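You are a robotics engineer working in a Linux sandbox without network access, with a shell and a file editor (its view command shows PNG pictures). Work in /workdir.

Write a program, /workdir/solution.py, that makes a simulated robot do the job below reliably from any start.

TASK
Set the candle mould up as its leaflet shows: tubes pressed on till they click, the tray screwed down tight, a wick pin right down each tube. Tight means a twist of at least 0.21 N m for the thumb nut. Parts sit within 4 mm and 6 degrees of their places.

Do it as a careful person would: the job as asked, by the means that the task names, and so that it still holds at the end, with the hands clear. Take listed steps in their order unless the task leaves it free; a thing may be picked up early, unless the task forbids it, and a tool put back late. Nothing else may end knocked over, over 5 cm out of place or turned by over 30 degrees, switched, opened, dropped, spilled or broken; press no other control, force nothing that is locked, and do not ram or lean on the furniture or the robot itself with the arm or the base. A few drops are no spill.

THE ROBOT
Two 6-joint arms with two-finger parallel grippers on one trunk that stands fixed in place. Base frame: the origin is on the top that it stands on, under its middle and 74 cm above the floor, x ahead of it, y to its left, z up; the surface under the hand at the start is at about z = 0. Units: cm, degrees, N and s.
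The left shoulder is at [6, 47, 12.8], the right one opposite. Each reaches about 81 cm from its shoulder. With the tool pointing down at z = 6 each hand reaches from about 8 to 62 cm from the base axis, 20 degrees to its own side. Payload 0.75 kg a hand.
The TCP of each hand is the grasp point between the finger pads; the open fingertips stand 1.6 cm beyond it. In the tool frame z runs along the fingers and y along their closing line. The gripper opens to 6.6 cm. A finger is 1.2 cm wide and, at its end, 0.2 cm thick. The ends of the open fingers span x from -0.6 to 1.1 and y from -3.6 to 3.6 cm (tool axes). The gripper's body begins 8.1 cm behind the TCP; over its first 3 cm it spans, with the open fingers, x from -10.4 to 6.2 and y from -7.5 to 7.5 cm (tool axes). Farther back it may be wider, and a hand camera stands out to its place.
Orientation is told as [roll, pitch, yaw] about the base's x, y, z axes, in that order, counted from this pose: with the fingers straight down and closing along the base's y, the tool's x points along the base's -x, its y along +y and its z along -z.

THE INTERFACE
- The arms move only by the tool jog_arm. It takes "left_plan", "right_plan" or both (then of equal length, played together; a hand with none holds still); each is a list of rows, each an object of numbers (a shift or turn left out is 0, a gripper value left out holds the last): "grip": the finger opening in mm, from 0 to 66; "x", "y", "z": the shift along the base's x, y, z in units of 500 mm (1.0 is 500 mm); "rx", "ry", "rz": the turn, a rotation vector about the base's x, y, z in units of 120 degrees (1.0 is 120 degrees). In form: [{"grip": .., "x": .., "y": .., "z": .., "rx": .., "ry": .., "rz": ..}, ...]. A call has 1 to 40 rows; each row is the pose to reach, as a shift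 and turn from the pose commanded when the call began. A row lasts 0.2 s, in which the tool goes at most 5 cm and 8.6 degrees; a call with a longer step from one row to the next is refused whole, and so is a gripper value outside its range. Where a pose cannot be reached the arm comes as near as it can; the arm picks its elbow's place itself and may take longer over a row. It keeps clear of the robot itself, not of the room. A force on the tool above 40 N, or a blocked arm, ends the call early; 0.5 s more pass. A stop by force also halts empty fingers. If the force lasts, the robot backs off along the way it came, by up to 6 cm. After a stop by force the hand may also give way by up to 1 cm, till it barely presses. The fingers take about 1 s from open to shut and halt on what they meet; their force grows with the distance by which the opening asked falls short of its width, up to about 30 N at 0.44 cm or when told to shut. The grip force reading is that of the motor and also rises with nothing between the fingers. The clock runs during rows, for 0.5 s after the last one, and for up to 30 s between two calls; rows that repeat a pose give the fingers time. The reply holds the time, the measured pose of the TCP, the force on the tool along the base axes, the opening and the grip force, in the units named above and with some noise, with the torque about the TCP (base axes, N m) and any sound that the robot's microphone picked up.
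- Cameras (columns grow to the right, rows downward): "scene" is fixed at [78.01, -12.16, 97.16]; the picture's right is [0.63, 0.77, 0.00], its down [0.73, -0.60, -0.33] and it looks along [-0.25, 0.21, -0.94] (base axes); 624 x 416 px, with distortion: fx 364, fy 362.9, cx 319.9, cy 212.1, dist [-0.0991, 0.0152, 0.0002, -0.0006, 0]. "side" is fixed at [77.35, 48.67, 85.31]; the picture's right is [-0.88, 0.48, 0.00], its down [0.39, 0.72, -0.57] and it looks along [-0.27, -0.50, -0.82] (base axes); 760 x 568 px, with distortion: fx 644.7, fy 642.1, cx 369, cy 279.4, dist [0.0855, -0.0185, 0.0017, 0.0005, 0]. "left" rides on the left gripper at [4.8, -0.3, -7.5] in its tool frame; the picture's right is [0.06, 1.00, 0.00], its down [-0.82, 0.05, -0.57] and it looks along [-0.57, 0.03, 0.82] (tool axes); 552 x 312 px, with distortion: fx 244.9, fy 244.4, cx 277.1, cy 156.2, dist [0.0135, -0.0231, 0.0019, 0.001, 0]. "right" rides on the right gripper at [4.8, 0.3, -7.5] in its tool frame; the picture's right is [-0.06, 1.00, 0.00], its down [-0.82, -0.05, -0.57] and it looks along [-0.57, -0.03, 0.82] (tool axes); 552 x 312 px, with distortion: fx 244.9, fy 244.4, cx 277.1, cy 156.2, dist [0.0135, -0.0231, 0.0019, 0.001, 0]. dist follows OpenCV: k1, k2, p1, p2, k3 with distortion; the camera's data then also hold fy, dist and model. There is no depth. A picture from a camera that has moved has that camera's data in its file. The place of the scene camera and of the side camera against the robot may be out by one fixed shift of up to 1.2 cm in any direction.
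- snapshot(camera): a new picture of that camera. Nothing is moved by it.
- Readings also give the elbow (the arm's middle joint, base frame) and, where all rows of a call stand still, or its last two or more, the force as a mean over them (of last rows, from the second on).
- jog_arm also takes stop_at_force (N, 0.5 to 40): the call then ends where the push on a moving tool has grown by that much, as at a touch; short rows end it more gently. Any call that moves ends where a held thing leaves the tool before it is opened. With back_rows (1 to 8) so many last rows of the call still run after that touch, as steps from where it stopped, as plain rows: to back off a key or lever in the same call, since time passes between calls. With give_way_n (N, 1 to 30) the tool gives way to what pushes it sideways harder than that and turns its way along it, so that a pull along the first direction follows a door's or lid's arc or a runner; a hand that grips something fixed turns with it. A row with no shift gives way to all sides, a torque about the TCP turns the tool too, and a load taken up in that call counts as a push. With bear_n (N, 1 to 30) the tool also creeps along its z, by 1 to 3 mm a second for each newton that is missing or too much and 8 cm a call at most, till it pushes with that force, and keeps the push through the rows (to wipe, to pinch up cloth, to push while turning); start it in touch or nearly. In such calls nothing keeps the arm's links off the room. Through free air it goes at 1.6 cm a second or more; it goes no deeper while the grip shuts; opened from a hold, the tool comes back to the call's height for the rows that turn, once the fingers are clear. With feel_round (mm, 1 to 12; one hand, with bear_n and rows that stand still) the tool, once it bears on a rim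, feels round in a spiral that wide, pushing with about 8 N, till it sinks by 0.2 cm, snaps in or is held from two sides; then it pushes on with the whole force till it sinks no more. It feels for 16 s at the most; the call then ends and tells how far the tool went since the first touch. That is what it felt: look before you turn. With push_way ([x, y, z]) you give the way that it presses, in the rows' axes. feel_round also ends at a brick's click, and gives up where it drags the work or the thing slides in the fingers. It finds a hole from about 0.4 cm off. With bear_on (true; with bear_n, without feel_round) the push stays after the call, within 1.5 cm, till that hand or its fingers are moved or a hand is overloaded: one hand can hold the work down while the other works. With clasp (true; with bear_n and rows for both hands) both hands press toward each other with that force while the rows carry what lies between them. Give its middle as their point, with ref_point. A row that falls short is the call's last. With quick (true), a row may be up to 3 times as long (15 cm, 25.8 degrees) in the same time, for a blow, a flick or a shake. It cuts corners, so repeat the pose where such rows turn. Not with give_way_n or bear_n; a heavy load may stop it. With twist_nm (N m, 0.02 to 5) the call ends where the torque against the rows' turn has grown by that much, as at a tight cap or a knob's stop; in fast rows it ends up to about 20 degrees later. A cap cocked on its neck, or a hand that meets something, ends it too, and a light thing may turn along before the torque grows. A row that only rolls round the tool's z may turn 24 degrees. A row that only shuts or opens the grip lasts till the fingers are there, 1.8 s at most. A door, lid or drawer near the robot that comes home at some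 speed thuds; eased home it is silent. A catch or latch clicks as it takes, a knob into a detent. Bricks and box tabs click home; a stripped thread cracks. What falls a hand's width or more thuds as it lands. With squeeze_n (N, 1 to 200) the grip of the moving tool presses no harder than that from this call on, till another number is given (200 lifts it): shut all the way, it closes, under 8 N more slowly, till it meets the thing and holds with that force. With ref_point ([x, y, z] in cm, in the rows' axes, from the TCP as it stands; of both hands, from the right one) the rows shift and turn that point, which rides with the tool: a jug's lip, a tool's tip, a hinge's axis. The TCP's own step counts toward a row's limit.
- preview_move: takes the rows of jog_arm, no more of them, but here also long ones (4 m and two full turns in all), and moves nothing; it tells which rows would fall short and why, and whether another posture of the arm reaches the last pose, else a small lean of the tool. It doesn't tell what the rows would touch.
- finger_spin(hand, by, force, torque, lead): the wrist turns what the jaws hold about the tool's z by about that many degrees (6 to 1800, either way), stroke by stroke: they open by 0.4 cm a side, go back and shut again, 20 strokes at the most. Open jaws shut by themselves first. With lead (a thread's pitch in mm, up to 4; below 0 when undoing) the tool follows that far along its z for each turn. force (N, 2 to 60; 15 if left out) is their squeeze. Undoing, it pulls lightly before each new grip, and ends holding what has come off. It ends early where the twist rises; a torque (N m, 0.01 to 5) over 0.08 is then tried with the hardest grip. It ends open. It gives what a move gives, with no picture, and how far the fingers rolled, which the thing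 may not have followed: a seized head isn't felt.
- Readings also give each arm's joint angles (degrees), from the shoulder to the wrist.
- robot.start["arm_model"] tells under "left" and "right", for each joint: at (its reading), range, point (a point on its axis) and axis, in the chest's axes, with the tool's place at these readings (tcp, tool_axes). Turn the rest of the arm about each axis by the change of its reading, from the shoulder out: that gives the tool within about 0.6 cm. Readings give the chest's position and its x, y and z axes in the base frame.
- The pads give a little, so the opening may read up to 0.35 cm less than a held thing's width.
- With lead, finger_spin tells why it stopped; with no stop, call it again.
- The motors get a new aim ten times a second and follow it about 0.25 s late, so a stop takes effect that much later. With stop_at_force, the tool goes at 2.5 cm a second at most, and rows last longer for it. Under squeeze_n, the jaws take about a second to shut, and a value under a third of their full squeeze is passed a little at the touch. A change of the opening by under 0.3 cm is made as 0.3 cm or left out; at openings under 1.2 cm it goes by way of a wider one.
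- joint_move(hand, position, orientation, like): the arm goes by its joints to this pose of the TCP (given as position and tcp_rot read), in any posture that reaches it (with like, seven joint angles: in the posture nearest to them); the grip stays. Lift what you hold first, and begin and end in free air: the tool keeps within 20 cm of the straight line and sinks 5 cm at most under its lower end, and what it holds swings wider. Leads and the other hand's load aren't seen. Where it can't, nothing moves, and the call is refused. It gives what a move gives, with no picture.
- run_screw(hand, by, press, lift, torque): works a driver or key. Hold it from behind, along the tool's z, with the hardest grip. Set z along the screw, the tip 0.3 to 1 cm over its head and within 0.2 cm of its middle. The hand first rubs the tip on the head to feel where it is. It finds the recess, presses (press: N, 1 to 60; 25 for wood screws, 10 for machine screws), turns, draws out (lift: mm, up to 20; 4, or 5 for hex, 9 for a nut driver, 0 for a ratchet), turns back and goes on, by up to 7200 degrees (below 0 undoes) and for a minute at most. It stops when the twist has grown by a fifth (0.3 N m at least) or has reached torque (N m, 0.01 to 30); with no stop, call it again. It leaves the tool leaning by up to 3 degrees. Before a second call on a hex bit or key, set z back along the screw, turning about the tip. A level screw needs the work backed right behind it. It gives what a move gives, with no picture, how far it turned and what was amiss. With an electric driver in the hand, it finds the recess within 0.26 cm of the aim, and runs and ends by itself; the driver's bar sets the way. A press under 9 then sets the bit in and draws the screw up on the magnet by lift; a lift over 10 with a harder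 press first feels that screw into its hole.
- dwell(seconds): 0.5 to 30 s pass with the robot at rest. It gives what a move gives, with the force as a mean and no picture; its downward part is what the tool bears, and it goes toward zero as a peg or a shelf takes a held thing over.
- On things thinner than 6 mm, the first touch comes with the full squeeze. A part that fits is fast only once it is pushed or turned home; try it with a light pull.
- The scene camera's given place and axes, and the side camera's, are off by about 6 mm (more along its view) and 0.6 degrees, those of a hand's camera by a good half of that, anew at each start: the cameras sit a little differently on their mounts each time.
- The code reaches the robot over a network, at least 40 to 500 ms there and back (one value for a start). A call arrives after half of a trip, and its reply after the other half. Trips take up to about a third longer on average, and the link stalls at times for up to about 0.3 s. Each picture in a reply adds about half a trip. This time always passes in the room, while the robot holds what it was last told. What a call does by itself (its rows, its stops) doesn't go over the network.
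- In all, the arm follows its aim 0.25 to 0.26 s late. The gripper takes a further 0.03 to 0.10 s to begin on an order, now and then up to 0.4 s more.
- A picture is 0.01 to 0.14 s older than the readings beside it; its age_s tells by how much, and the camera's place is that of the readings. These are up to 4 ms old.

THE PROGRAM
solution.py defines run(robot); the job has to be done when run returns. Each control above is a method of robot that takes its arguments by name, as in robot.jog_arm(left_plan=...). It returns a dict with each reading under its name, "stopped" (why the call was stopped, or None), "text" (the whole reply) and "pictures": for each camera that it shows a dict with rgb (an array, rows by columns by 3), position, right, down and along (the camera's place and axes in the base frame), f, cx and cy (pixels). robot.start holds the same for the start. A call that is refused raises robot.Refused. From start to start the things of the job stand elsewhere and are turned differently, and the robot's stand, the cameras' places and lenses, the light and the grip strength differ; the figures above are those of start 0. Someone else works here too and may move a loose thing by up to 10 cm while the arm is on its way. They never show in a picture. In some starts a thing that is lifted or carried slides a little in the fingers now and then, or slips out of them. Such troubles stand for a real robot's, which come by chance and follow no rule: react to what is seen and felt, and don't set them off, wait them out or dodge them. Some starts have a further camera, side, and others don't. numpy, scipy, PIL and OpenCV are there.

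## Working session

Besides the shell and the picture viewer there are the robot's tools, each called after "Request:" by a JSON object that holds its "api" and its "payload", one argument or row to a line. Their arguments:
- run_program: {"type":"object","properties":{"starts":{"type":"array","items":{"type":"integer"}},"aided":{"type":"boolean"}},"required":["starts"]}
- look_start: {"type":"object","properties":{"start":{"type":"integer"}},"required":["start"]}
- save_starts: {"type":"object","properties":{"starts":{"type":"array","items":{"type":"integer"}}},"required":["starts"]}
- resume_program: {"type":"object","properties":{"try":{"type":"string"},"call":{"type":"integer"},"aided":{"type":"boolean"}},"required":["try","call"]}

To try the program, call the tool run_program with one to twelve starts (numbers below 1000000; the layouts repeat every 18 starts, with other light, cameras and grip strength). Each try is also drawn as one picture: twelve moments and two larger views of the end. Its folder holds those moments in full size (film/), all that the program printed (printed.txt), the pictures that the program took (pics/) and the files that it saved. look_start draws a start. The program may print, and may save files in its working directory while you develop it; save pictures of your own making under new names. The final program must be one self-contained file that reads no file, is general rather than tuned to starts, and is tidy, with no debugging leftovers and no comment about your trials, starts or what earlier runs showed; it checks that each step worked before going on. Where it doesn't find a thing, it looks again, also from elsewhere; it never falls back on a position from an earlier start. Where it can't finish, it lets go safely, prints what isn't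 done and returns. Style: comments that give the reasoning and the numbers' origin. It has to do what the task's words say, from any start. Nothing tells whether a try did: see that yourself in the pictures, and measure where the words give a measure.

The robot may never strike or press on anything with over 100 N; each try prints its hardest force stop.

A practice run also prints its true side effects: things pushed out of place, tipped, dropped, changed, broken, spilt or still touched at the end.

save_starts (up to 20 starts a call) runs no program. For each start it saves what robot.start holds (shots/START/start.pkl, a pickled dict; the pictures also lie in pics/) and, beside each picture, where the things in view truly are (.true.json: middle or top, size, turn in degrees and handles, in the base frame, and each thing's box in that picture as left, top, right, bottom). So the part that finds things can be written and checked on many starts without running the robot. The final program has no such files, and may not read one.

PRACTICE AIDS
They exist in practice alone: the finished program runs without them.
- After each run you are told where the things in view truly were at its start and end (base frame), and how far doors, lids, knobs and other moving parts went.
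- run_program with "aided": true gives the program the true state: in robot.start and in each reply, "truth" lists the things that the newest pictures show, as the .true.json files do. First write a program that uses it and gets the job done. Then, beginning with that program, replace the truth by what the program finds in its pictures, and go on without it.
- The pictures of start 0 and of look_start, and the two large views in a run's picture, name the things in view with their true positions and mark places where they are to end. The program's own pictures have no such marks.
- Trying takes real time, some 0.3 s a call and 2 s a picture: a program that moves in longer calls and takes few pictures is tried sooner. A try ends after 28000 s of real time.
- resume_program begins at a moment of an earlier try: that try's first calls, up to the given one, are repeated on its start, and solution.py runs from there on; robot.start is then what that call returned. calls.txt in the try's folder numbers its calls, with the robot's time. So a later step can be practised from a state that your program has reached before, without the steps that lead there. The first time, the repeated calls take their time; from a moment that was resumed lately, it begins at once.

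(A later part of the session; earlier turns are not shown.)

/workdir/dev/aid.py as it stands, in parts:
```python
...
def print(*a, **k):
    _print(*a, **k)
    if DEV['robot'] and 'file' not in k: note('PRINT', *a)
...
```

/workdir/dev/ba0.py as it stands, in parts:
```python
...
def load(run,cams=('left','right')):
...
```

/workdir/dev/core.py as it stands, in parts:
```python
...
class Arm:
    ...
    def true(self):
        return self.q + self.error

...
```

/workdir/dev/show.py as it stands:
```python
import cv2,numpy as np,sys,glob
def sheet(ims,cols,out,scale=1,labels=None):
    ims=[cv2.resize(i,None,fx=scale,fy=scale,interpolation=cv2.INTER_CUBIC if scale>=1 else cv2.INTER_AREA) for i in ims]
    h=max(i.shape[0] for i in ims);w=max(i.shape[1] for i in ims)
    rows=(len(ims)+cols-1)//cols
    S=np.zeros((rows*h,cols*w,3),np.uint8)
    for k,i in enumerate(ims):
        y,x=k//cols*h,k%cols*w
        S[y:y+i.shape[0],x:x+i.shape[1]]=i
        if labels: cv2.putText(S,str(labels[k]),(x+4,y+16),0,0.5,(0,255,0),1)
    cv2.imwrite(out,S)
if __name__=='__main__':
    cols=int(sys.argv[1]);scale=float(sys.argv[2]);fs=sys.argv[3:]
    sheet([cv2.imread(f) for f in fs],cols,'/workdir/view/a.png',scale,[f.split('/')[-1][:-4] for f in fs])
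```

```bash
cd /workdir; cat src/i_job.py dev/aid.py dev/q11.py dev/g.sh
```

```text
# ---------------------------------------------------------------------------------------------
# The job.
# ---------------------------------------------------------------------------------------------
FINGER_EDGE = np.array([-1.05, 0, -0.95])  # on the fingers' straight edge, 2.5 cm from the tip

# How a part goes into its place. It first touches `entry` above it; it is lined up `gap` higher,
# with its leading `tips` right to `within`, and is in if it then goes `dip` deeper. A tilt
# counts with `lever` and a turn with `span`. `mouth` holds the points that a camera should see.
Fit = collections.namedtuple("Fit", "entry gap dip tips within lever span mouth")


class Job(Handler):
    def __init__(self, robot):
        super().__init__(robot)
        self.make_places()

    def make_places(self):
        self.seats = [Place(self.foot, (x, 0, TUBE_TOP - TUBE_LENGTH / 2), kind) for x, kind in SEATS]
        self.deck = Place(self.foot, TUBE_TOP * UP)
        self.studs = [Place(self.foot, (x, 0, THREAD_TOP + NUT_HEIGHT / 2)) for x in (-POST_X, POST_X)]
        self.holes = [Place(self.tray, (x, 0, TRAY_FLOOR + PIN_HEAD - PIN_LENGTH)) for x, _ in SEATS]

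    def sits(self, thing, target, cameras, shift, tilt):
        """Whether the cameras see it within so much of the target. If so, it is taken to be there."""
        seen = max(self.look(name, thing).verdict[thing] or 0 for name in cameras)
        off = inverse(target.pose) @ thing.pose
        turned = min(apart(np.eye(4), m)[1] for m in likenesses(thing, off)) if thing is self.tray else 0
        if seen < 0.4 or norm(off[:3, 3]) > shift or max(turned, angle_between(off[:3, 2], UP)) > tilt:
            thing.lose()
            target.thing, target.fast = None, False
            return False
        thing.put(target.pose, doubt(0.05, 3 / thing.radius), target.base)
        target.thing = thing
        return True

    def fit_tube(self):
        plan = self.fetch(self.tubes, self.tube_board.place, [seat for seat in self.seats if not seat.thing])
        arm, tube, seat, clicks = plan.arm, plan.thing, plan.goal, self.clicks
        entry = PLUG_TOP - TUBE_TOP + TUBE_LENGTH
        mouth = around(TUBE_RADIUS[tube.kind] + 0.1, [entry + 0.3 - TUBE_LENGTH / 2])
        cameras = self.enter(arm, seat, Fit(entry, 0.5, 0.5, [-TUBE_LENGTH / 2 * UP], 0.1, 4, 0.3, mouth))
        self.press(arm, tube.state[:3, 3], range(4, 21, 3), 1.0)
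        self.let_go(arm, self.foot)
        if not self.sits(tube, seat, cameras, 0.35, 3):
            raise Trouble("the tube doesn't stand on its plug")
        seat.fast = self.clicks > clicks

    def press_flat(self, seat):
        """The pads slip along steel at about 20 N. For more, the nearly shut fingers are laid
        across the rim: tilted by 70 degrees, their lower edges are level."""
        tube, clicks = seat.thing, self.clicks
        top = pose(None, tube.place + UP * TUBE_LENGTH / 2)
        poses = [top @ spin @ pose(leaning(0, 69, 180)) @ pose(None, -FINGER_EDGE) for spin in SPINS]
        stances = {arm: self.stance(arm, [shifted(m, 0.8 * UP) for m in poses], 0.6, 3, but=[tube])
                   for arm in self.arms.values()}
        arm = min(stances, key=lambda arm: stances[arm].cost)
        m = stances[arm].pose
        if m is None:
            raise Trouble("no hand gets onto the tube's rim")
        self.go(arm, arm.reach(shifted(m, 3 * UP), 0), grip=0.6)
        self.review(arm.side)
        self.look(arm.side, tube)
        m = pose(m[:3, :3], tube.place + UP * TUBE_LENGTH / 2) @ pose(None, -FINGER_EDGE)
        self.glide(arm, shifted(m, 0.6 * UP), step=0.8)
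        self.settle(arm, shifted(m, 0.6 * UP), 0.1)
        self.glide(arm, m, step=0.4)
        self.press(arm, FINGER_EDGE, range(4, 35, 3), 1.5)
        self.glide(arm, shifted(m, 3 * UP))
        if self.clicks == clicks:
            raise Trouble("the tube doesn't click")
        seat.fast = True

    def fit_tubes(self):
        while not all(seat.fast for seat in self.seats):
            loose = [seat for seat in self.seats if seat.thing and not seat.fast]
            self.persist(lambda: self.press_flat(loose[0]) if loose else self.fit_tube())

    def fit_tray(self):
        arm, entry = self.fetch([self.tray], self.tray.place, [self.deck]).arm, STUD_TOP - TUBE_TOP
        holes = grid((-POST_X, POST_X), [0], [0])
        mouth = np.vstack([around(0.6, [entry]) + hole for hole in holes])
        cameras = self.enter(arm, self.deck, Fit(entry, 0.4, 0.7, holes, 0.07, 4, POST_X, mouth))
        self.glide(arm, self.aligned(arm, self.deck.pose), step=0.4)
        self.let_go(arm, self.foot)
        if not self.sits(self.tray, self.deck, cameras, 0.35, 2):
            raise Trouble("the tray doesn't lie on the tubes")

    def fit_nut(self):
        plan = self.fetch(self.nuts, self.pin_board.place, [stud for stud in self.studs if not stud.thing])
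        entry, tip = STUD_TOP - THREAD_TOP, -NUT_HEIGHT / 2 * UP
        fit = Fit(entry, 0.3, 0.7, [tip], 0.06, 1, 0.1, tip + around(0.6, (0.4, entry)))
        cameras = self.enter(plan.arm, plan.goal, fit)
        self.let_go(plan.arm, self.foot)
        if not self.sits(plan.thing, plan.goal, cameras, 0.4, 8):
            raise Trouble("the nut isn't on its stud")

    def strokes(self, stud):
        """The best arm and tool poses, in the foot's frame, for turning a nut clockwise. Upright, only
        the last joint turns; where the arm is too short for that, the hand leans and goes round on a
        cone. It stays at one height, with the fingertips 7 mm over the tray."""
        best, axis = (np.inf,), pose(None, (stud.at[0], 0, THREAD_END + 0.6))
        for arm, tilt, roll in itertools.product(self.arms.values(), range(0, 41, 5), (0, 180)):
            grip = low_grip(0, 0, -0.3, tilt, roll) @ pose(None, (PAD_MIDDLE * (tilt == 0), 0, 0))
            arcs, last = [[]], None
            for angle in range(360, -360, -10) if (tilt / 20) ** 2 < best[0] else ():
                m = axis @ pose(rot_z(angle)) @ grip
                q = arm.reach(self.foot.pose @ m, 8)
                cost = np.inf if q is None or q[2] < 42 else arm.strain(q) + self.crowding(
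                    arm, [self.foot.pose @ m], hand_balls(2 * NUT_RADIUS + 1), [stud.thing])
                if cost > 8 or last is None or np.abs(q - last).max() > 30:
                    arcs.append([])
                if cost <= 8:
                    arcs[-1].append((cost, m))
                last = q
            for arc, n in itertools.product(arcs, (5, 7, 10, 15, 22)):
                for costs, poses in (zip(*arc[i:i + n]) for i in range(len(arc) - n + 1)):
                    best = min(best, (max(costs) + (tilt / 20) ** 2 + 2 * (tilt > 0) + 30 / (n - 1), arm, poses), key=lambda b: b[0])
        if len(best) == 1:
            raise Trouble("no hand can turn the nut")
        return best[1:]

    def screw(self, stud):
        """Stroke by stroke down the thread. The twist that is read while the nut runs free is the
        wrist's friction; what comes on top of that is the nut's."""
        (arm, poses), nut, opening = self.strokes(stud), stud.thing, 2 * NUT_RADIUS + 1

        def at(k, height=0.0):
            return shifted(self.foot.pose @ poses[k], height * UP)

        def joints(steps, lead=0):
            path = [arm.reach(at(k, -lead * k / 36), -4) for k in steps]
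            if any(q is None for q in path):
                raise Trouble("the nut is out of reach")
            return path

        self.park(self.other(arm))
        self.go(arm, arm.reach(at(0, 3.5), -4), grip=opening)
        self.review(arm.side)
        arm.exit, arm.width = UP, 2 * NUT_RADIUS
        self.glide(arm, at(0, 2))
        self.settle(arm, at(0, 2), 0.15)
        self.glide(arm, at(0), step=0.7)
        steps, free, twists_read = range(1, len(poses)), [], []
        for _ in range(0, 400, len(steps)):  # 11 turns, where 6.4 should do
            self.look(arm.side)
            self.settle(arm, at(0), 0.15, weights=(1, 1, 0.6, 3, 3, 0.3), tries=2)
            self.grip(arm, 0)
            if abs(arm.opening - arm.width) > 0.4:
                raise Trouble("the fingers closed to %.1f cm on the nut" % arm.opening)
            for part in ([k] for k in steps) if twists_read else [steps]:
                self.follow(arm, joints(part, PITCH), relax=False)
                note('F twist', arm.torque, arm.force)
                if twists_read or len(free) > 2 and arm.torque[2] - np.median(free) > 0.08:
                    twists_read.append(arm.torque[2] - np.median(free))
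                else:
                    free.append(arm.torque[2])
            self.play(arm, [arm.lead(arm.q, 0)], grip=opening)
            if len(twists_read) > 8:
                break
            self.follow(arm, joints(range(len(poses) - 2, -1, -1)))
        self.let_go(arm)
        stud.at[2] = THREAD_END + NUT_HEIGHT / 2
        nut.put(stud.pose, doubt((0.05, 0.05, 0.5), 1), self.foot)
        cameras = self.watch(arm, stud.pose[:3, 3] + around(NUT_RADIUS, (-0.7, 0.7)), [], arm.side)
        note('F twists', twists_read, self.sits(nut, stud, cameras, 0.25, 5))
        stud.fast = True

    def fit_pin(self):
        plan = self.fetch(self.pins, self.pin_board.place, [hole for hole in self.holes if not hole.thing])
        arm, hole, entry = plan.arm, plan.goal, PIN_LENGTH - PIN_HEAD
        cameras = self.enter(arm, hole, Fit(entry, 0.25, 0.9, [np.zeros(3)], 0.035, 1.5, 0.1, around(0.3, (entry, entry + 2))), 8)
        for height in (5, 2, 0):
            self.glide(arm, shifted(self.aligned(arm, hole.pose), height * UP), step=0.5)
            self.look_at_load(arm, cameras, 0.4); self.height(arm.load, hole, Fit(entry, 0.25, 0.9, [np.zeros(3)], 0.035, 1.5, 0.1, 0)); truth(self, cameras[0], 'pin')
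        self.let_go(arm, self.tray)
        if not self.sits(plan.thing, hole, cameras, 0.4, 4):
            raise Trouble("the pin isn't right down")

    def persist(self, step, tries=5):
        for left in range(tries - 1, -1, -1):
            try:
                return step()
            except Trouble as trouble:
                print("Trouble:", trouble)
                self.recover()
                if not left:
                    raise

    def recover(self):
        """Get the hands free and out from among the things; each step is tried for itself."""
        for arm, step in itertools.product(self.arms.values(), (self.back_off, self.stow, self.stow, self.leave)):
            try:
                step(arm)
            except Trouble as trouble:
                print("Trouble:", trouble)

    def back_off(self, arm):
        if arm.load and arm.exit is not None:
            arm.exit = None
            self.glide(arm, shifted(arm.pose, RISES[arm.load.name][1] * UP))

    def stow(self, arm):
        """Stand the load on a free spot, or else lay it where it came from."""
        thing = arm.load
        if thing:
            held = [Plan(0, arm, thing, Grip(0, inverse(thing.state), arm.width), None, None, None)]
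            costs = [(plan.cost + norm(spot[:3, 3] - thing.place) / 20, spot)
                     for spot in self.spots(thing) for plan in self.extend(held, spot, True)]
            self.put_down(arm, min(costs + [(10, arm.origin)], key=lambda option: option[0])[1])

    def leave(self, arm):
        if arm.load or arm.exit is not None:
            arm.exit = UP if arm.exit is None else arm.exit
            self.let_go(arm)


# ===== development aids =====
import pickle, time, os, traceback, sys
np.set_printoptions(precision=2, suppress=True, linewidth=200)
DEV = {'log': None, 'robot': None, 'n': 0, 'quiet': ('left joints allow', 'right joints allow')}
def note(*a):
    r = DEV['robot']
    if DEV['log'] is None: DEV['log'] = open('notes.txt', 'w') if r else sys.stdout
    print('%4d' % (r.count if r else 0), *a, file=DEV['log'], flush=True)
class Logged:
    def __init__(s, robot, count=0):
        s._r = robot; s.start = robot.start; s.Refused = robot.Refused; s.log = [('start', {}, robot.start, None)]; s.rig = None; s.time = 0; s.count = count; DEV['robot'] = s; s.t0 = time.time()
    def __getattr__(s, name):
        def f(**k):
            aims = {h: (a.aim.copy(), a.lost) for h, a in s.rig.arms.items()} if s.rig else None
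            try: r = getattr(s._r, name)(**k)
            except s.Refused as e: note('REFUSED', name, e); raise
            s.count += 1
            s.log.append((name, k, r if name != 'snapshot' else {}, aims, s.count)); s.time = r.get('time', s.time)
            odd = [l for l in r['text'].split('\n') if not l.startswith(('left_', 'right_', 'time', 'chest', 'truth'))] if name != 'snapshot' else []
            odd = [l for l in odd if l.strip() and not l.startswith(DEV.get('quiet', ('zzz',)))]
            if odd: note('  <', name, {a: b for a, b in k.items() if 'plan' not in a and name != 'joint_move'}, ' | '.join(odd)[:420])
            return r
        return f
    def save(s): pickle.dump(s.log, open('log.pkl', 'wb'))
def truth_world(rig, truth):
    out = {}
    for t in truth:
        n = t['name']; c = np.array(t['centre'], float); flat = pose(rot_z(t['yaw']), (c[0], c[1], 0)); d = doubt((.05, .05, .005), (.01, .01, .4))
        if 'foot' in n: th = rig.add('foot', foot_shape()); th.put(flat, d)
        elif 'tray' in n: th = rig.add('tray', tray_shape()); th.put(flat, d)
        elif n == 'tube board': th = rig.add('tube board', tube_board_shape()); th.put(flat, d)
        elif n == 'wick pin board': th = rig.add('pin board', pin_board_shape()); th.put(flat, d)
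        elif 'leaflet' in n: th = rig.add('leaflet', leaflet_shape()); th.put(flat @ pose(rot_z(180)) @ pose(rot_x(-LEAFLET_LEAN), (0, -9.87, 0)) if flat[0, 1] > 0 else flat @ pose(rot_x(-LEAFLET_LEAN), (0, -9.87, 0)), doubt((.5, .5, .01), (1, .01, 1)))
        elif n == 'wick pin': th = rig.add('pin', pin_shape()); th.put(pose(None, c - (0, 0, PIN_LENGTH / 2)), doubt(.1, .7))
        elif 'nut' in n: th = rig.add('nut', nut_shape()); th.put(pose(None, c), doubt(.1, 1 + t.get('tilt', 0)))
        elif 'tube' in n:
            kind = n.split()[0]; th = rig.add('tube', tube_shape(kind), kind); th.put(pose(None, c), doubt(.1, 1))
        else: continue
        th.true = t; out.setdefault(th.name, []).append(th)
    return out
def overlay(view, things, scale=2, verdict=None):
    im = cv2.resize(view.rgb[..., ::-1], None, fx=scale, fy=scale, interpolation=cv2.INTER_CUBIC)
    for th in things:
        if not th.found: continue
        t = Trace(view, th); v = (verdict or {}).get(th)
        col = (255, 160, 0) if v is None else (0, 255, 0) if v >= .3 else (255, 0, 255)
        for u in t.uv: cv2.circle(im, tuple(int(round(x)) for x in (u + .5) * scale - .5), 1 if scale > 2 else 0, col, -1)
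        if len(t.uv) and v is not None: cv2.putText(im, '%.2f' % v, tuple(int(x) for x in t.uv.max(0) * scale), 0, .45, (255, 255, 0), 1)
    return im
def tag(t): return (t.kind or t.name).replace(' board', 'B')
def brief(x):
    if isinstance(x, Arm): return x.side
    if isinstance(x, Plan): return 'Plan(%.1f %s %s take %.1f %s give %.1f %s)' % (x.cost, x.arm.side, tag(x.thing), x.take.cost, brief(x.take.pose), x.give.cost, brief(x.give.pose)) + ' goal ' + brief(x.goal)
    if isinstance(x, Fit) or callable(x) or isinstance(x, dict) and 'left_opening' not in x: return ''
    if isinstance(x, Thing): return tag(x)
    if isinstance(x, Place): return '@' + str(x.at.round(1))
    if isinstance(x, np.ndarray): return str(x[:3, 3].round(2)) + ('/%.0f' % angle_between(x[:3, 2], -UP)) if x.shape == (4, 4) else str(x.round(1)) if x.ndim == 1 else '..'
    if isinstance(x, (list, tuple)): return '[' + ','.join(map(brief, x[:6])) + ']'
    if isinstance(x, float): return '%.2f' % x
    if isinstance(x, dict): return ('STOP ' if x.get('stopped') else '') + 'open %.2f %.2f' % (x['left_opening'], x['right_opening'])
    if isinstance(x, View): return ''
    if hasattr(x, 'brief'): return x.brief()
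    return str(x)[:40]
def traced(cls, *names, after=False):
    for name in names:
        def wrap(f, name=name):
            def g(self, *a, **k):
                if not after: note('>', name, *map(brief, a))
                t = time.time(); r = f(self, *a, **k)
                if after: note(' ', name, *map(brief, a), '->', brief(r), '(%.1fs)' % (time.time() - t))
                return r
            return g
        if hasattr(cls, name): setattr(cls, name, wrap(getattr(cls, name)))
_look = Bench.look
def look(self, name, *a, **k):
    v = _look(self, name, *a, **k)
    note('  look', name, ' '.join('%s %.2f' % (tag(t), s) for t, s in v.verdict.items() if s is not None))
    if DEV['robot']:
        os.makedirs('o', exist_ok=True); cv2.imwrite('o/%04d_%s.jpg' % (DEV['robot'].count, name), overlay(v, self.things, 2, v.verdict), [1, 88])
    return v
Bench.look = look
_find = find
def find(rig, views, wanted, region, least):
    if DEV['robot'] and wanted and wanted[0].name in ('tube', 'nut', 'pin'): dump(rig, 'find%04d.pk' % DEV['robot'].count, (views, wanted, region, least), views)
    t = time.time(); r = _find(rig, views, wanted, region, least)
    note('  find', brief(wanted), np.round(region), '->', [brief(t.pose) if t.found else None for t in wanted], ['%s %.2f' % (k or '', s) for s, k, _ in sorted(r, key=lambda t: -t[0])[:5]], '(%.1fs)' % (time.time() - t))
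    return r
traced(Rig, 'travel', 'settle', after=True)
traced(Bench, 'hunt', 'seek_nearby')
traced(Rig, 'grip', after=True)
traced(Handler, 'take', 'bring', 'watch', 'let_go', 'put_down')
traced(Handler, 'inspect', 'line_up', 'height', after=True)
traced(Planner, 'choose', after=True)
traced(Job, 'recover', 'press_flat')
_sits = Job.sits
def sits(self, thing, target, cameras, *a):
    put = thing.put
    def spy(m, *a, **k):
        del thing.put; rel(self, thing, target); put(m, *a, **k)
    thing.put = spy
    r = _sits(self, thing, target, cameras, *a); note('SITS', r); return r
Job.sits = sits
_lu, _h = Handler.line_up, Handler.height
def tips(self, thing, target, fit):
    m = min([inverse(target.pose) @ thing.pose @ s for s in (SPINS[0], SPINS[12])], key=lambda m: -m[0, 0]) if thing is self.tray else inverse(target.pose) @ thing.pose
    note('   TIPS', *(apply(m, fit.tips) - fit.tips), 'tilt', m[:2, 2] / DEG)
def lu(self, arm, cameras, target, height, fit):
    r = _lu(self, arm, cameras, target, height, fit); tips(self, arm.load, target, fit); return r
def hh(self, thing, target, fit):
    tips(self, thing, target, fit); return _h(self, thing, target, fit)
Handler.line_up, Handler.height = lu, hh
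_print = print
def print(*a, **k):
    _print(*a, **k)
    if DEV['robot'] and 'file' not in k: note('PRINT', *a)
def as_core():
    import types
    if __name__ == 'core': return
    m = sys.modules['core'] = types.ModuleType('core'); m.__dict__.update(globals())
    for c in list(globals().values()):
        if isinstance(c, type) and c.__module__ == __name__: c.__module__ = 'core'
def dump(job, file, extra, views=()):
    as_core(); r, job.robot = job.robot, None
    vs = list(job.samples.values()) + list(views); kept = [dict(v.__dict__) for v in vs]
    for v in vs: v._gaps, v._nearness, v._paints, v.smooth = {}, {}, {}, None
    try: pickle.dump((job, extra, vs), open(file, 'wb'))
    finally:
        job.robot = r
        for v, k in list(zip(vs, kept))[::-1]: v.__dict__.update(k)
def undump(file):
    as_core(); job, extra, vs = pickle.load(open(file, 'rb'))
    for v in vs: v.smooth = cv2.GaussianBlur(v.rgb.astype(np.float32), (0, 0), 0.7); v._gaps = {}
    return job, extra
def checkpoint(job, name):
    r = job.robot; dump(job, '%s.ck' % name, r.count); note('CHECKPOINT', name, 'time %.0f real %.0f' % (r.time, time.time() - r.t0))

def start_job(robot, ck=None):
    if ck:
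        job, count = undump(ck); robot = Logged(robot, count); job.robot = robot
        for a in job.arms.values(): a.read(robot.start) if 'left_opening' in robot.start else 0
    else: robot = Logged(robot); job = Job(robot)
    robot.rig = job
    return robot, job
def rel(job, thing, target):
    m = inverse(target.pose) @ thing.pose
    note('REL', tag(thing), m[:3, 3], 'tilt', m[:2, 2] * np.sign(m[2, 2]) / DEG)
_play = Rig.play
def play(self, arm, aims, *a, **k):
    r = _play(self, arm, aims, *a, **k)
    if sys._getframe(1).f_code.co_name == 'press':
        L = sys._getframe(1).f_locals; note('    push', L['push'], 'F', arm.force, 'd', apply(arm.pose, L['point']) - apply(L['goal'], L['point']), 'q-q*', arm.q - L['q'], 'extra', L['extra'])
    return r
Rig.play = play
def resume(robot, name):
    import glob
    s = os.getcwd().rsplit('_start', 1)[1]
    f = sorted(glob.glob('/workdir/runs/*_start%s/%s.ck' % (s, name)))[-1]
    robot, job = start_job(robot, f)
    if not hasattr(job, 'seats'):
        job.make_places()
        for k, t in job.seated.items(): job.seats[k].thing, job.seats[k].fast = t, True
        if job.tray.parent is job.foot: job.deck.thing = job.tray
        for k, t in getattr(job, 'started', {}).items(): job.studs[k].thing = t
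    return robot, job

_lal = Handler.look_at_load
def lal(self, arm, cameras, slid):
    th = arm.load; before = th.state
    try: _lal(self, arm, cameras, slid)
    finally:
        d = th.state @ inverse(before); note('   LOAD', tag(th), 'slid', slid, 'moved', d[:3, 3], turn_vector(d[:3, :3]) / DEG, 'open %.2f' % arm.opening, 't %.0f' % (self.robot.time))
Handler.look_at_load = lal
def truth(job, cam='scene', what='nut', label=''):
    r = job.robot.snapshot(camera=cam); T = r.get('truth') or []
    f = [t for t in T if 'foot' in t['name']]
    if not f: note('TRUTH none', [t['name'] for t in T]); return
    F = pose(rot_z(f[0]['yaw']), (*f[0]['centre'][:2], 0)); F = F if F[:3, 0] @ job.foot.pose[:3, 0] > 0 else F @ SPINS[12]
    note('TRUTH', label, 'foot', f[0]['centre'], f[0]['yaw'], *['| %s %s yaw %s tilt %s' % (t['name'][:9], apply(inverse(F), t['centre']), t.get('yaw'), t.get('tilt')) for t in T if what in t['name'] and t['centre'][2] > 5 and abs(apply(inverse(F), t['centre'])[1]) < 4])
def run(robot):
    robot, job = resume(robot, 'tight')
    try:
        job.studs[0].at[2] = 12.2; job.studs[0].thing.put(job.studs[0].pose, doubt(.05, 1), job.foot)
        arm = job.arms['right']; arm.exit = UP; job.let_go(arm)
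        for i in range(4): job.persist(job.fit_pin, 2); truth(job, what='pin'); checkpoint(job, 'pin%d' % i)
    except Exception: traceback.print_exc()
    finally: robot.save()
#!/bin/bash
for d in "$@"; do echo "== $d"; egrep "choose|CHECKPOINT|heard|REL|PRINT|SITS|stopped|line_up|TIPS|LOAD|TRUTH| F |reach" /workdir/runs/$d/notes.txt | cut -c1-170 | sed 's/\[slim,stout,slim,stout,slim,stout\]//'; done
```

```bash
cd /workdir; cut -c1-190 runs/036_start14/notes.txt | head -150
```

```text
 691 > let_go right
 692   grip right 5.10 -> open 6.58 5.04 (1.5s)
 693 > hunt [pin,pin,pin,pin] [50.9 32.  -0. ] 
 694   look scene foot 0.82 tray 0.76 tubeB 0.91 pinB 0.84
 695   look side foot 0.79 tray 0.83 tubeB 0.93 pinB 0.92
 696   travel left [ 3.5 20.1 63.9 35.2 95.8 88.7] -> None (3.1s)
 697   look left foot 0.89 tray 0.88 pinB 0.94
 697   find [] [33. 69. 14. 50.] -> [] [] (0.1s)
 697   choose [pin,pin,pin,pin] [@[-7.9  0.  -9.7],@[-2.8  0.  -9.7],@[ 2.8  0.  -9.7],@[ 7.9  0.  -9.7]] -> Plan(2.9 left pin take 0.2 [45.4  25.43 12.39]/40 give 2.3 [43.76 -0.66 13.13]/40
 697 > take Plan(2.9 left pin take 0.2 [45.4  25.43 12.39]/40 give 2.3 [43.76 -0.66 13.13]/40) goal @[-7.9  0.  -9.7]
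 700   travel left [ 48.   -1.6 110.8 -42.1  57.  -99.6] -> None (8.2s)
 701   look left foot 0.78 tray 0.82 pinB 0.94
 701   inspect left pin -> pin (0.6s)
 703   look left foot 0.90 tray 0.65 pinB 0.93 pin 0.83
 703   settle left [43.29 25.03 14.92]/41 0.30 -> 0.19 (0.0s)
 706   settle left [44.98 25.42 12.86]/41 0.15 -> 0.07 (1.9s)
 707   settle left [45.48 25.54 12.24]/41 0.15 -> 0.11 (0.0s)
 708   grip left 0 -> open 1.14 5.04 (1.4s)
 710   look left pinB 0.92 pin 0.68
 710    LOAD pin slid 1 moved [ 0.   -0.   -0.02] [-0.31 -0.66 -0.23] open 1.14 t 1459
 710 > bring left [43.72 -1.53  1.64]/180
 712   travel right [-10. -25.  90.   0.  80.   0.] -> None (6.2s)
 715   travel left [ 41.8  32.1  49.8  31.9  71.1 127.3] -> None (13.5s)
 715 > watch left .. [[43.76 -0.63 13.15]/41,[43.83  4.   18.4 ]/41] left
 717   travel right [33.2 16.5 97.7 68.4 41.8 85. ] -> None (7.4s)
 718   look right foot 0.88 tray 0.94 tubeB 0.90
 719   look right foot 0.86 tray 0.95 tubeB 0.94 pin 0.86
 720   look left foot 0.80 tray 0.90 tubeB 0.98 pin 0.79
 720    LOAD pin slid 1 moved [-0.01 -0.01  0.05] [ 0.15 -0.97  0.06] open 1.14 t 1483
 720   settle left [43.75 -0.6  23.24]/42 0.04 [43.7 -1.5 11.7] [1,1,0.30,1.50,1.50,0.10] -> 0.12 (0.0s)
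 725   settle left [43.75 -0.6  23.24]/42 0.02 [43.7 -1.5 11.7] [1,1,0.30,1.50,1.50,0.10] -> 0.04 (8.6s)
 726   look right foot 0.85 tray 0.95 tubeB 0.92 pin 0.91
 727   look left foot 0.90 tray 0.91 tubeB 0.97 pin 0.77
 727    LOAD pin slid 0.1 moved [ 0.01  0.01 -0.02] [0.05 0.17 0.06] open 1.14 t 1491
 727   settle left [43.74 -0.61 23.22]/42 0.04 [43.7 -1.5 11.7] [1,1,0.30,1.50,1.50,0.10] -> 0.03 (0.0s)
 727   line_up left [right,left] @[-7.9  0.  -9.7] 10.05  -> 0.13 (10.0s)
 727    TIPS [-0.09  0.03 10.02] tilt [-0.89 -0.38]
 727 > watch left .. [[43.76 -0.63 13.15]/41,[43.83  4.   18.4 ]/41] right
 728   travel right [43.3  1.3 93.6 22.1 46.6 73.4] -> None (9.4s)
 729   look right foot 0.87 tray 0.79 tubeB 0.94 pinB 0.88
 730   look right foot 0.86 tray 0.78 tubeB 0.94 pinB 0.92 pin 0.76
 731   look left foot 0.60 tray 0.94 tubeB 0.96 pin 0.69
 731    LOAD pin slid 0.1 moved [ 0.05 -0.02 -0.05] [-0.07 -0.25 -0.13] open 1.14 t 1499
 731   settle left [43.72 -0.61 23.16]/42 0.04 [43.7 -1.5 11.7] [1,1,0.30,1.50,1.50,0.10] -> 0.07 (0.0s)
 736   settle left [43.72 -0.61 23.16]/42 0.02 [43.7 -1.5 11.7] [1,1,0.30,1.50,1.50,0.10] -> 0.04 (8.8s)
 737   look right foot 0.83 tray 0.74 tubeB 0.94 pinB 0.87 pin 0.73
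 738   look left foot 0.90 tray 0.89 tubeB 0.96 pin 0.78
 738    LOAD pin slid 0.1 moved [-0.   -0.01 -0.  ] [-0.04  0.02 -0.05] open 1.14 t 1507
 738   settle left [43.73 -0.61 23.16]/42 0.04 [43.7 -1.5 11.7] [1,1,0.30,1.50,1.50,0.10] -> 0.04 (0.0s)
 743   settle left [43.73 -0.61 23.16]/42 0.02 [43.7 -1.5 11.7] [1,1,0.30,1.50,1.50,0.10] -> 0.07 (8.4s)
 744   look right foot 0.88 tray 0.81 tubeB 0.94 pinB 0.91 pin 0.81
 745   look left foot 0.90 tray 0.98 tubeB 0.94 pin 0.78
 745    LOAD pin slid 0.1 moved [ 0.01 -0.   -0.01] [-0.02 -0.2  -0.04] open 1.14 t 1515
 745   settle left [43.73 -0.61 23.15]/43 0.04 [43.7 -1.5 11.7] [1,1,0.30,1.50,1.50,0.10] -> 0.11 (0.0s)
 750   settle left [43.73 -0.61 23.15]/43 0.02 [43.7 -1.5 11.7] [1,1,0.30,1.50,1.50,0.10] -> 0.13 (7.7s)
 751   look right foot 0.87 tray 0.83 tubeB 0.91 pinB 0.92 pin 0.77
 752   look left foot 0.80 tray 0.97 tubeB 0.97 pin 0.71
 752    LOAD pin slid 0.1 moved [-0. -0. -0.] [-0.01 -0.07 -0.02] open 1.14 t 1523
 752   settle left [43.72 -0.62 23.15]/43 0.04 [43.7 -1.5 11.7] [1,1,0.30,1.50,1.50,0.10] -> 0.09 (0.0s)
 757   settle left [43.72 -0.62 23.15]/43 0.02 [43.7 -1.5 11.7] [1,1,0.30,1.50,1.50,0.10] -> 0.10 (7.8s)
 758   look right foot 0.87 tray 0.77 tubeB 0.93 pinB 0.87 pin 0.76
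 759   look left foot 1.00 tray 0.96 tubeB 0.97 pin 0.84
 759    LOAD pin slid 0.1 moved [ 0. -0. -0.] [-0.05 -0.11 -0.05] open 1.14 t 1530
 759   settle left [43.72 -0.62 23.15]/43 0.04 [43.7 -1.5 11.7] [1,1,0.30,1.50,1.50,0.10] -> 0.09 (0.0s)
 764   settle left [43.72 -0.62 23.15]/43 0.02 [43.7 -1.5 11.7] [1,1,0.30,1.50,1.50,0.10] -> 0.06 (7.3s)
 765   look right foot 0.86 tray 0.79 tubeB 0.93 pinB 0.92 pin 0.77
 766   look left foot 0.90 tray 0.98 tubeB 0.96 pin 0.67
 766    LOAD pin slid 0.1 moved [-0.01  0.    0.01] [-0.05  0.44 -0.02] open 1.14 t 1538
 766   line_up left [right,left] @[-7.9  0.  -9.7] 10.05  -> 0.04 (47.4s)
 766    TIPS [-0.16  0.01  9.89] tilt [0.5  0.22]
 768   look right foot 0.85 tray 0.84 tubeB 0.92 pinB 0.87 pin 0.76
 769   look left foot 0.80 tray 0.89 tubeB 0.97 pin 0.75
 769    LOAD pin slid 0.4 moved [ 0.01 -0.    0.02] [-0.22 -0.98 -0.23] open 1.17 t 1541
 769    TIPS [0.05 0.05 8.68] tilt [-1.31 -0.83]
 769   height pin @[-7.9  0.  -9.7]  -> 8.68 (0.0s)
 771   look right foot 0.89 tray 0.87 tubeB 0.95 pin 0.64
 772   look left foot 0.90 tray 0.83 tubeB 0.95 pin 0.57
 772    LOAD pin slid 0.4 moved [ 0.05 -0.01 -0.1 ] [ 0.12 -0.96 -0.01] open 1.17 t 1544
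 772    TIPS [ 0.14 -0.1   4.61] tilt [-0.96  0.08]
 772   height pin @[-7.9  0.  -9.7]  -> 4.61 (0.0s)
 773 TRUTH none []
 775   look right foot 0.89 tray 0.88 tubeB 0.94 pin 0.56
 776   look left foot 0.80 tray 0.78 tubeB 0.94 pin 0.44
 776    LOAD pin slid 0.4 moved [-0.01 -0.   -0.04] [ 0.   -0.46 -0.02] open 1.17 t 1548
 776    TIPS [ 0.07 -0.04  1.92] tilt [-0.42  0.14]
 776   height pin @[-7.9  0.  -9.7]  -> 1.92 (0.0s)
 777 TRUTH  foot [44.4, 6.8, 6.6] -91.0 | wick pin [-7.8   0.06  9.6 ] yaw -16.0 tilt 1 | wick pin [23.74 -1.99  6.9 ] yaw 88.0 tilt 1 | wick pin [28.14 -2.11  6.9 ] yaw 88.0 tilt 1 | wick p
 779   look right foot 0.89 tray 0.83 tubeB 0.94 pin 0.61
 780   look left tray 0.74 tubeB 0.94 pin 0.78
 780    LOAD pin slid 0.4 moved [0.03 0.   0.05] [-0.1   0.89 -0.05] open 1.17 t 1550
 780    TIPS [-0.14  0.    0.04] tilt [ 0.77 -0.01]
 780   height pin @[-7.9  0.  -9.7]  -> 0.04 (0.0s)
 781 TRUTH  foot [44.4, 6.8, 6.6] -91.0 | wick pin [-7.7   0.07  7.7 ] yaw -16.0 tilt 1 | wick pin [23.74 -1.99  6.9 ] yaw 88.0 tilt 1 | wick pin [28.14 -2.11  6.9 ] yaw 88.0 tilt 1 | wick p
 781 > let_go left tray
 782   grip left 2.28 -> open 2.26 6.55 (1.3s)
 784   look right foot 0.89 tray 0.75 tubeB 0.94 pinB 0.46 pin 0.67
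 785   look left tray 0.77 tubeB 0.99 pin 0.77
 785 REL pin [-0.16  0.01 -0.04] tilt [1.   0.06]
 785 SITS True
 786 TRUTH  foot [44.4, 6.8, 6.6] -91.0 | wick pin [-7.7   0.07  7.7 ] yaw -16.0 tilt 0 | wick pin [23.74 -1.99  6.9 ] yaw 88.0 tilt 1 | wick pin [28.14 -2.11  6.9 ] yaw 88.0 tilt 1 | wick p
 786 CHECKPOINT pin0 time 1554 real 160
 786 > hunt [pin,pin,pin,pin] [50.9 32.1 -0. ] 
 787   look scene foot 0.80 tray 0.67 tubeB 0.92 pinB 0.81
 788   look side foot 0.80 tray 0.83 tubeB 0.92 pinB 0.92
 789   travel left [  4.9   9.5  79.2  32.3  77.  108. ] -> None (2.4s)
 790   look left foot 0.90 tray 0.84 pinB 0.91
 790   find [] [33. 69. 14. 50.] -> [] [] (0.1s)
 790   choose [pin,pin,pin,pin] [@[-2.8  0.  -9.7],@[ 2.8  0.  -9.7],@[ 7.9  0.  -9.7]] -> Plan(1.9 left pin take 0.2 [45.95 29.41 12.52]/30 give 1.4 [43.15  3.77 13.24]/30) goal @[-2.8  0. 
 790 > take Plan(1.9 left pin take 0.2 [45.95 29.41 12.52]/30 give 1.4 [43.15  3.77 13.24]/30) goal @[-2.8  0.  -9.7]
 793   travel left [ 41.   15.1  83.  -29.6  87.4 -78.2] -> None (7.2s)
 794   look left foot 0.80 tray 0.91 pinB 0.88
 794   inspect left pin -> pin (0.7s)
 796   look left foot 0.78 tray 0.85 pinB 0.91 pin 0.82
 796   settle left [45.1  28.09 15.43]/31 0.30 -> 0.10 (0.0s)
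 797   settle left [45.82 29.24 13.09]/31 0.15 -> 0.08 (0.0s)
 798   settle left [46.03 29.58 12.4 ]/31 0.15 -> 0.06 (0.0s)
 799   grip left 0 -> open 1.17 6.55 (1.1s)
 801   look left foot 0.76 tray 1.00 pinB 0.93
 802   look left foot 0.79 tray 1.00 pinB 0.93
 802    LOAD pin slid 1 moved [ 0.  0. -0.] [0. 0. 0.] open 1.17 t 1580
 802 PRINT Trouble: the pin isn't in the fingers as it should be
 802 > recover
 802 > put_down left [46.33 30.01  0.89]/180
 802 > bring left [46.33 30.01  0.89]/180
 803   travel left [ 36.3  13.7  75.7 -29.9  92.7 -86.5] -> None (2.1s)
 804   look left foot 0.75 tray 1.00 pinB 0.84
 805   look left foot 0.77 tray 0.95 pinB 0.84
 805    LOAD pin slid 1 moved [ 0.  0. -0.] [0. 0. 0.] open 1.17 t 1582
 805 PRINT Trouble: the pin isn't in the fingers as it should be
 805 > put_down left [46.33 30.01  0.89]/180
 805 > bring left [46.33 30.01  0.89]/180
 806   travel left [ 36.3  13.7  75.7 -29.9  92.7 -86.5] -> None (1.7s)
 807   look left foot 0.88 tray 0.90 pinB 0.81
 808   look left foot 0.79 tray 1.00 pinB 0.82
 808    LOAD pin slid 1 moved [ 0.  0. -0.] [0. 0. 0.] open 1.17 t 1584
 808 PRINT Trouble: the pin isn't in the fingers as it should be
 808 > let_go left
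 809   grip left 2.28 -> open 2.26 6.55 (1.2s)
 810   < jog_arm {} heard: thud
 810 > hunt [pin,pin,pin,pin] [50.9 32.1 -0. ] 
 811   look scene foot 0.84 tray 0.75 tubeB 0.91 pinB 0.79
 812   look side foot 0.80 tray 0.82 tubeB 0.92 pinB 0.90
 813   travel left [ 18.6  24.6  53.8 -20.5 103.9 -89.6] -> None (1.7s)
 814   look left foot 0.85 tray 0.91 pinB 0.91
 814   find [pin] [33. 69. 14. 50.] -> ['[69.17 33.58  0.36]/96'] [' 0.51', ' 0.51', ' 0.31', ' 0.31', ' 0.17'] (5.6s)
 814   choose [pin,pin,pin,pin] [@[-2.8  0.  -9.7],@[ 2.8  0.  -9.7],@[ 7.9  0.  -9.7]] -> Plan(1.9 left pin take 0.2 [46.67 35.09 12.52]/30 give 1.4 [43.14  3.76 13.25]/30) goal @[-2.8  0. 
 814 > take Plan(1.9 left pin take 0.2 [46.67 35.09 12.52]/30 give 1.4 [43.14  3.76 13.25]/30) goal @[-2.8  0.  -9.7]
 816   travel left [-2.1 17.7 79.3 28.2 93.3 69.9] -> None (10.1s)
 817   look left pinB 0.96
 817   inspect left pin -> pin (0.6s)
```

```bash
cd /workdir; ls runs/036_start14/o | head -80 | tr '\n' ' '; python3 dev/show.py 2 0.55 runs/036_start14/o/0710_left.jpg runs/036_start14/o/0801_left.jpg runs/036_start14/o/0765_right.jpg runs/036_start14/o/0766_left.jpg
```

```text
0694_scene.jpg 0695_side.jpg 0697_left.jpg 0701_left.jpg 0703_left.jpg 0710_left.jpg 0718_right.jpg 0719_right.jpg 0720_left.jpg 0726_right.jpg 0727_left.jpg 0729_right.jpg 0730_right.jpg 0731_left.jpg 0737_right.jpg 0738_left.jpg 0744_right.jpg 0745_left.jpg 0751_right.jpg 0752_left.jpg 0758_right.jpg 0759_left.jpg 0765_right.jpg 0766_left.jpg 0768_right.jpg 0769_left.jpg 0771_right.jpg 0772_left.jpg 0775_right.jpg 0776_left.jpg 0779_right.jpg 0780_left.jpg 0784_right.jpg 0785_left.jpg 0787_scene.jpg 0788_side.jpg 0790_left.jpg 0794_left.jpg 0796_left.jpg 0801_left.jpg 0802_left.jpg 0804_left.jpg 0805_left.jpg 0807_left.jpg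 0808_left.jpg 0811_scene.jpg 0812_side.jpg 0814_left.jpg 0817_left.jpg 0819_left.jpg 0824_left.jpg 0825_left.jpg 0827_left.jpg 0828_left.jpg 0830_left.jpg 0831_left.jpg 
```

View /workdir/view/a.png

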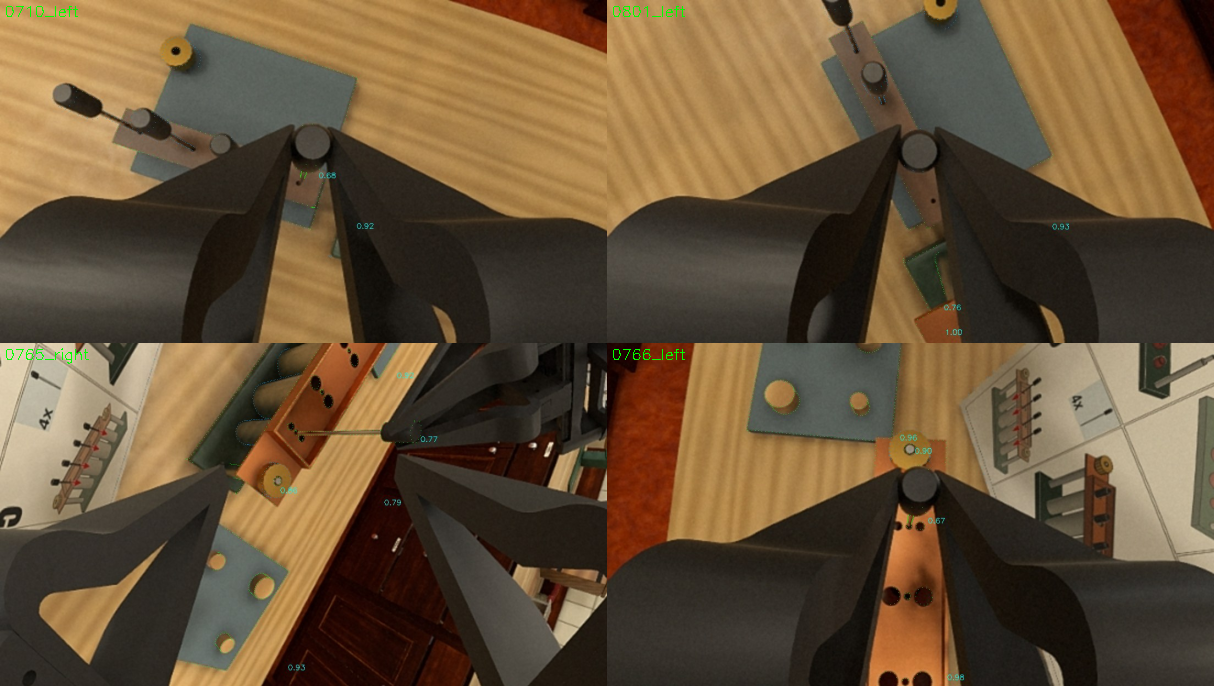

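```bash
cd /workdir; ls runs/036_start14/pics | sed -n 1,200p | grep -v json | tr '\n' ' ' | cut -c1-900; cat dev/show.py
```

```text
756_right.png 759_scene.png 760_side.png 762_left.png 766_left.png 768_left.png 775_left.png 783_right.png 784_right.png 785_left.png 791_right.png 792_left.png 794_right.png 795_right.png 796_left.png 803_right.png 804_left.png 810_right.png 811_left.png 817_right.png 818_left.png 824_right.png 825_left.png 831_right.png 832_left.png 834_right.png 835_left.png 837_right.png 838_left.png 839_right.png 841_right.png 842_left.png 843_right.png 845_right.png 846_left.png 847_right.png 850_right.png 851_left.png 852_scene.png 853_scene.png 854_side.png 856_left.png 860_left.png 862_left.png 867_left.png 868_left.png 870_left.png 871_left.png 873_left.png 874_left.png 877_scene.png 878_side.png 880_left.png 883_left.png 885_left.png 890_left.png 891_left.png 893_left.png 894_left.png 896_left.png 897_left.png 
import cv2,numpy as np,sys,glob
def sheet(ims,cols,out,scale=1,labels=None):
    ims=[cv2.resize(i,None,fx=scale,fy=scale,interpolation=cv2.INTER_CUBIC if scale>=1 else cv2.INTER_AREA) for i in ims]
    h=max(i.shape[0] for i in ims);w=max(i.shape[1] for i in ims)
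    rows=(len(ims)+cols-1)//cols
    S=np.zeros((rows*h,cols*w,3),np.uint8)
    for k,i in enumerate(ims):
        y,x=k//cols*h,k%cols*w
        S[y:y+i.shape[0],x:x+i.shape[1]]=i
        if labels: cv2.putText(S,str(labels[k]),(x+4,y+16),0,0.5,(0,255,0),1)
    cv2.imwrite(out,S)
if __name__=='__main__':
    cols=int(sys.argv[1]);scale=float(sys.argv[2]);fs=sys.argv[3:]
    sheet([cv2.imread(f) for f in fs],cols,'/workdir/view/a.png',scale,[f.split('/')[-1][:-4] for f in fs])
```

```bash
cd /workdir; python3 - <<'E'
import cv2,sys
sys.path.insert(0,'dev')
from show import sheet
P='runs/036_start14/pics/'
a=cv2.imread(P+'831_right.png')[40:130,240:380]
b=cv2.imread(P+'832_left.png')[110:200,215:355]
c=cv2.imread(P+'834_right.png')[40:130,240:380]
d=cv2.imread(P+'835_left.png')[110:200,215:355]
sheet([a,b,c,d],2,'view/a.png',4)
E
```

```text
(no output)
```

View /workdir/view/a.png

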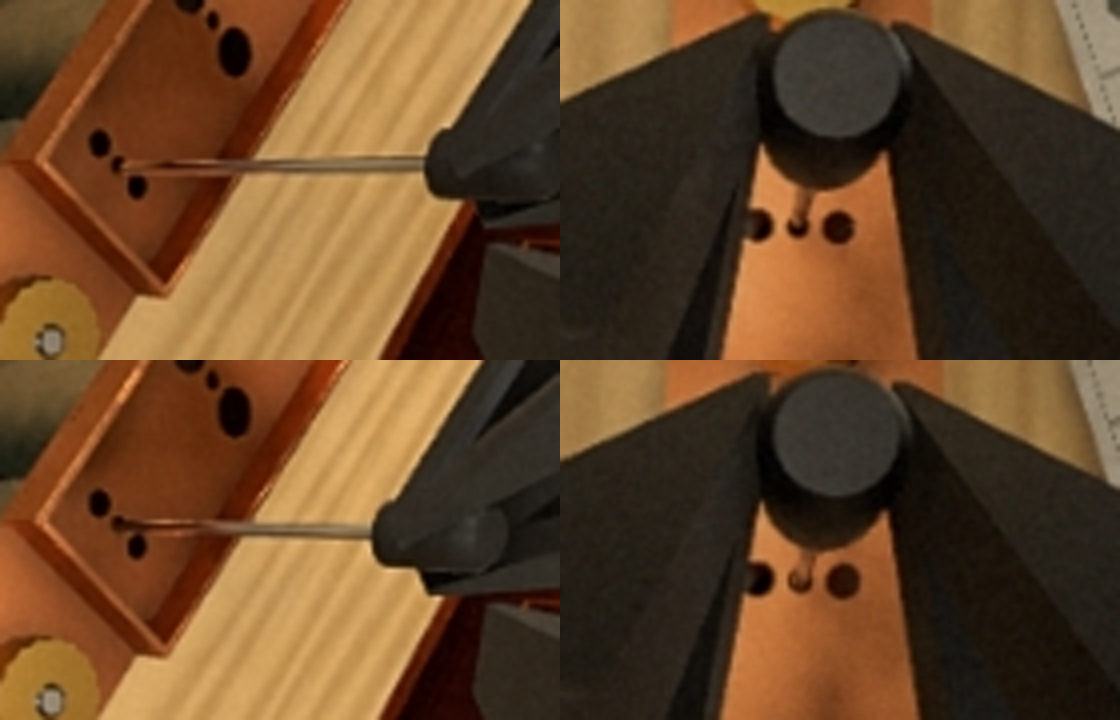

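```bash
cd /workdir; python3 - <<'E'
import cv2,sys,json,glob
sys.path.insert(0,'dev')
from show import sheet
P='runs/036_start14/pics/'
a=cv2.imread(P+'850_right.png')[40:130,220:360]
b=cv2.imread('runs/036_start14/o/0784_right.jpg')[80:260,440:720]
sheet([cv2.resize(a,None,fx=4,fy=4,interpolation=cv2.INTER_CUBIC),cv2.resize(b,None,fx=2,fy=2)],2,'view/a.png',1)
for s in (0,3,14):
  for f in glob.glob('shots/%d/pics/*scene*.true.json'%s):
    T=json.load(open(f)); T=T if isinstance(T,list) else T.get('things',T)
    print([t for t in T if t['name']=='wick pin'][:1])
E
```

```text
[{'name': 'wick pin', 'centre': [41.2, 27.4, 6.9], 'size': [1.3, 1.3, 11.9], 'yaw': 76.0, 'tilt': 1, 'foot_top_z': [0.9, 12.8], 'box': [344, 126, 349, 143]}]
[{'name': 'wick pin', 'centre': [36.5, 26.1, 6.9], 'size': [1.3, 1.3, 11.9], 'yaw': 87.0, 'tilt': 1, 'foot_top_z': [0.9, 12.8], 'box': [439, 231, 450, 245]}]
[{'name': 'wick pin', 'centre': [46.6, 26.1, 6.9], 'size': [1.3, 1.3, 11.9], 'yaw': 88.0, 'tilt': 1, 'foot_top_z': [0.9, 12.8], 'box': [423, 257, 435, 268]}]
```

View /workdir/view/a.png

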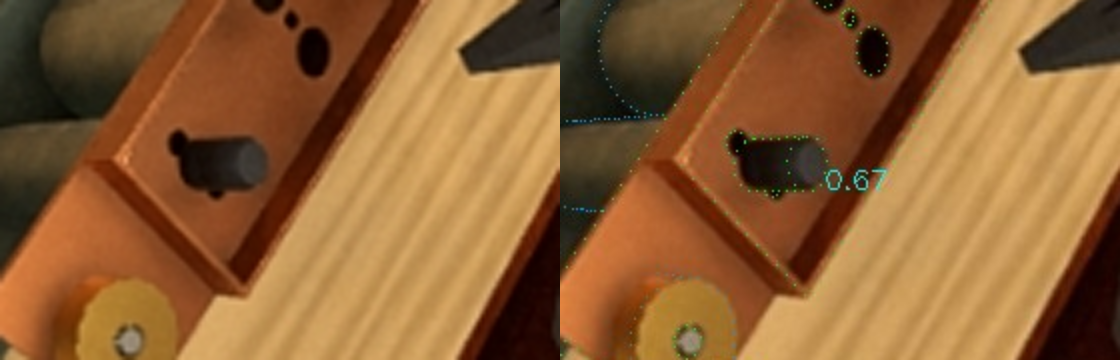

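```bash
cd /workdir; python3 dev/show.py 2 0.55 runs/036_start14/o/0701_left.jpg runs/036_start14/o/0703_left.jpg runs/036_start14/o/0796_left.jpg runs/036_start14/o/0814_left.jpg
```

```text
(no output)
```

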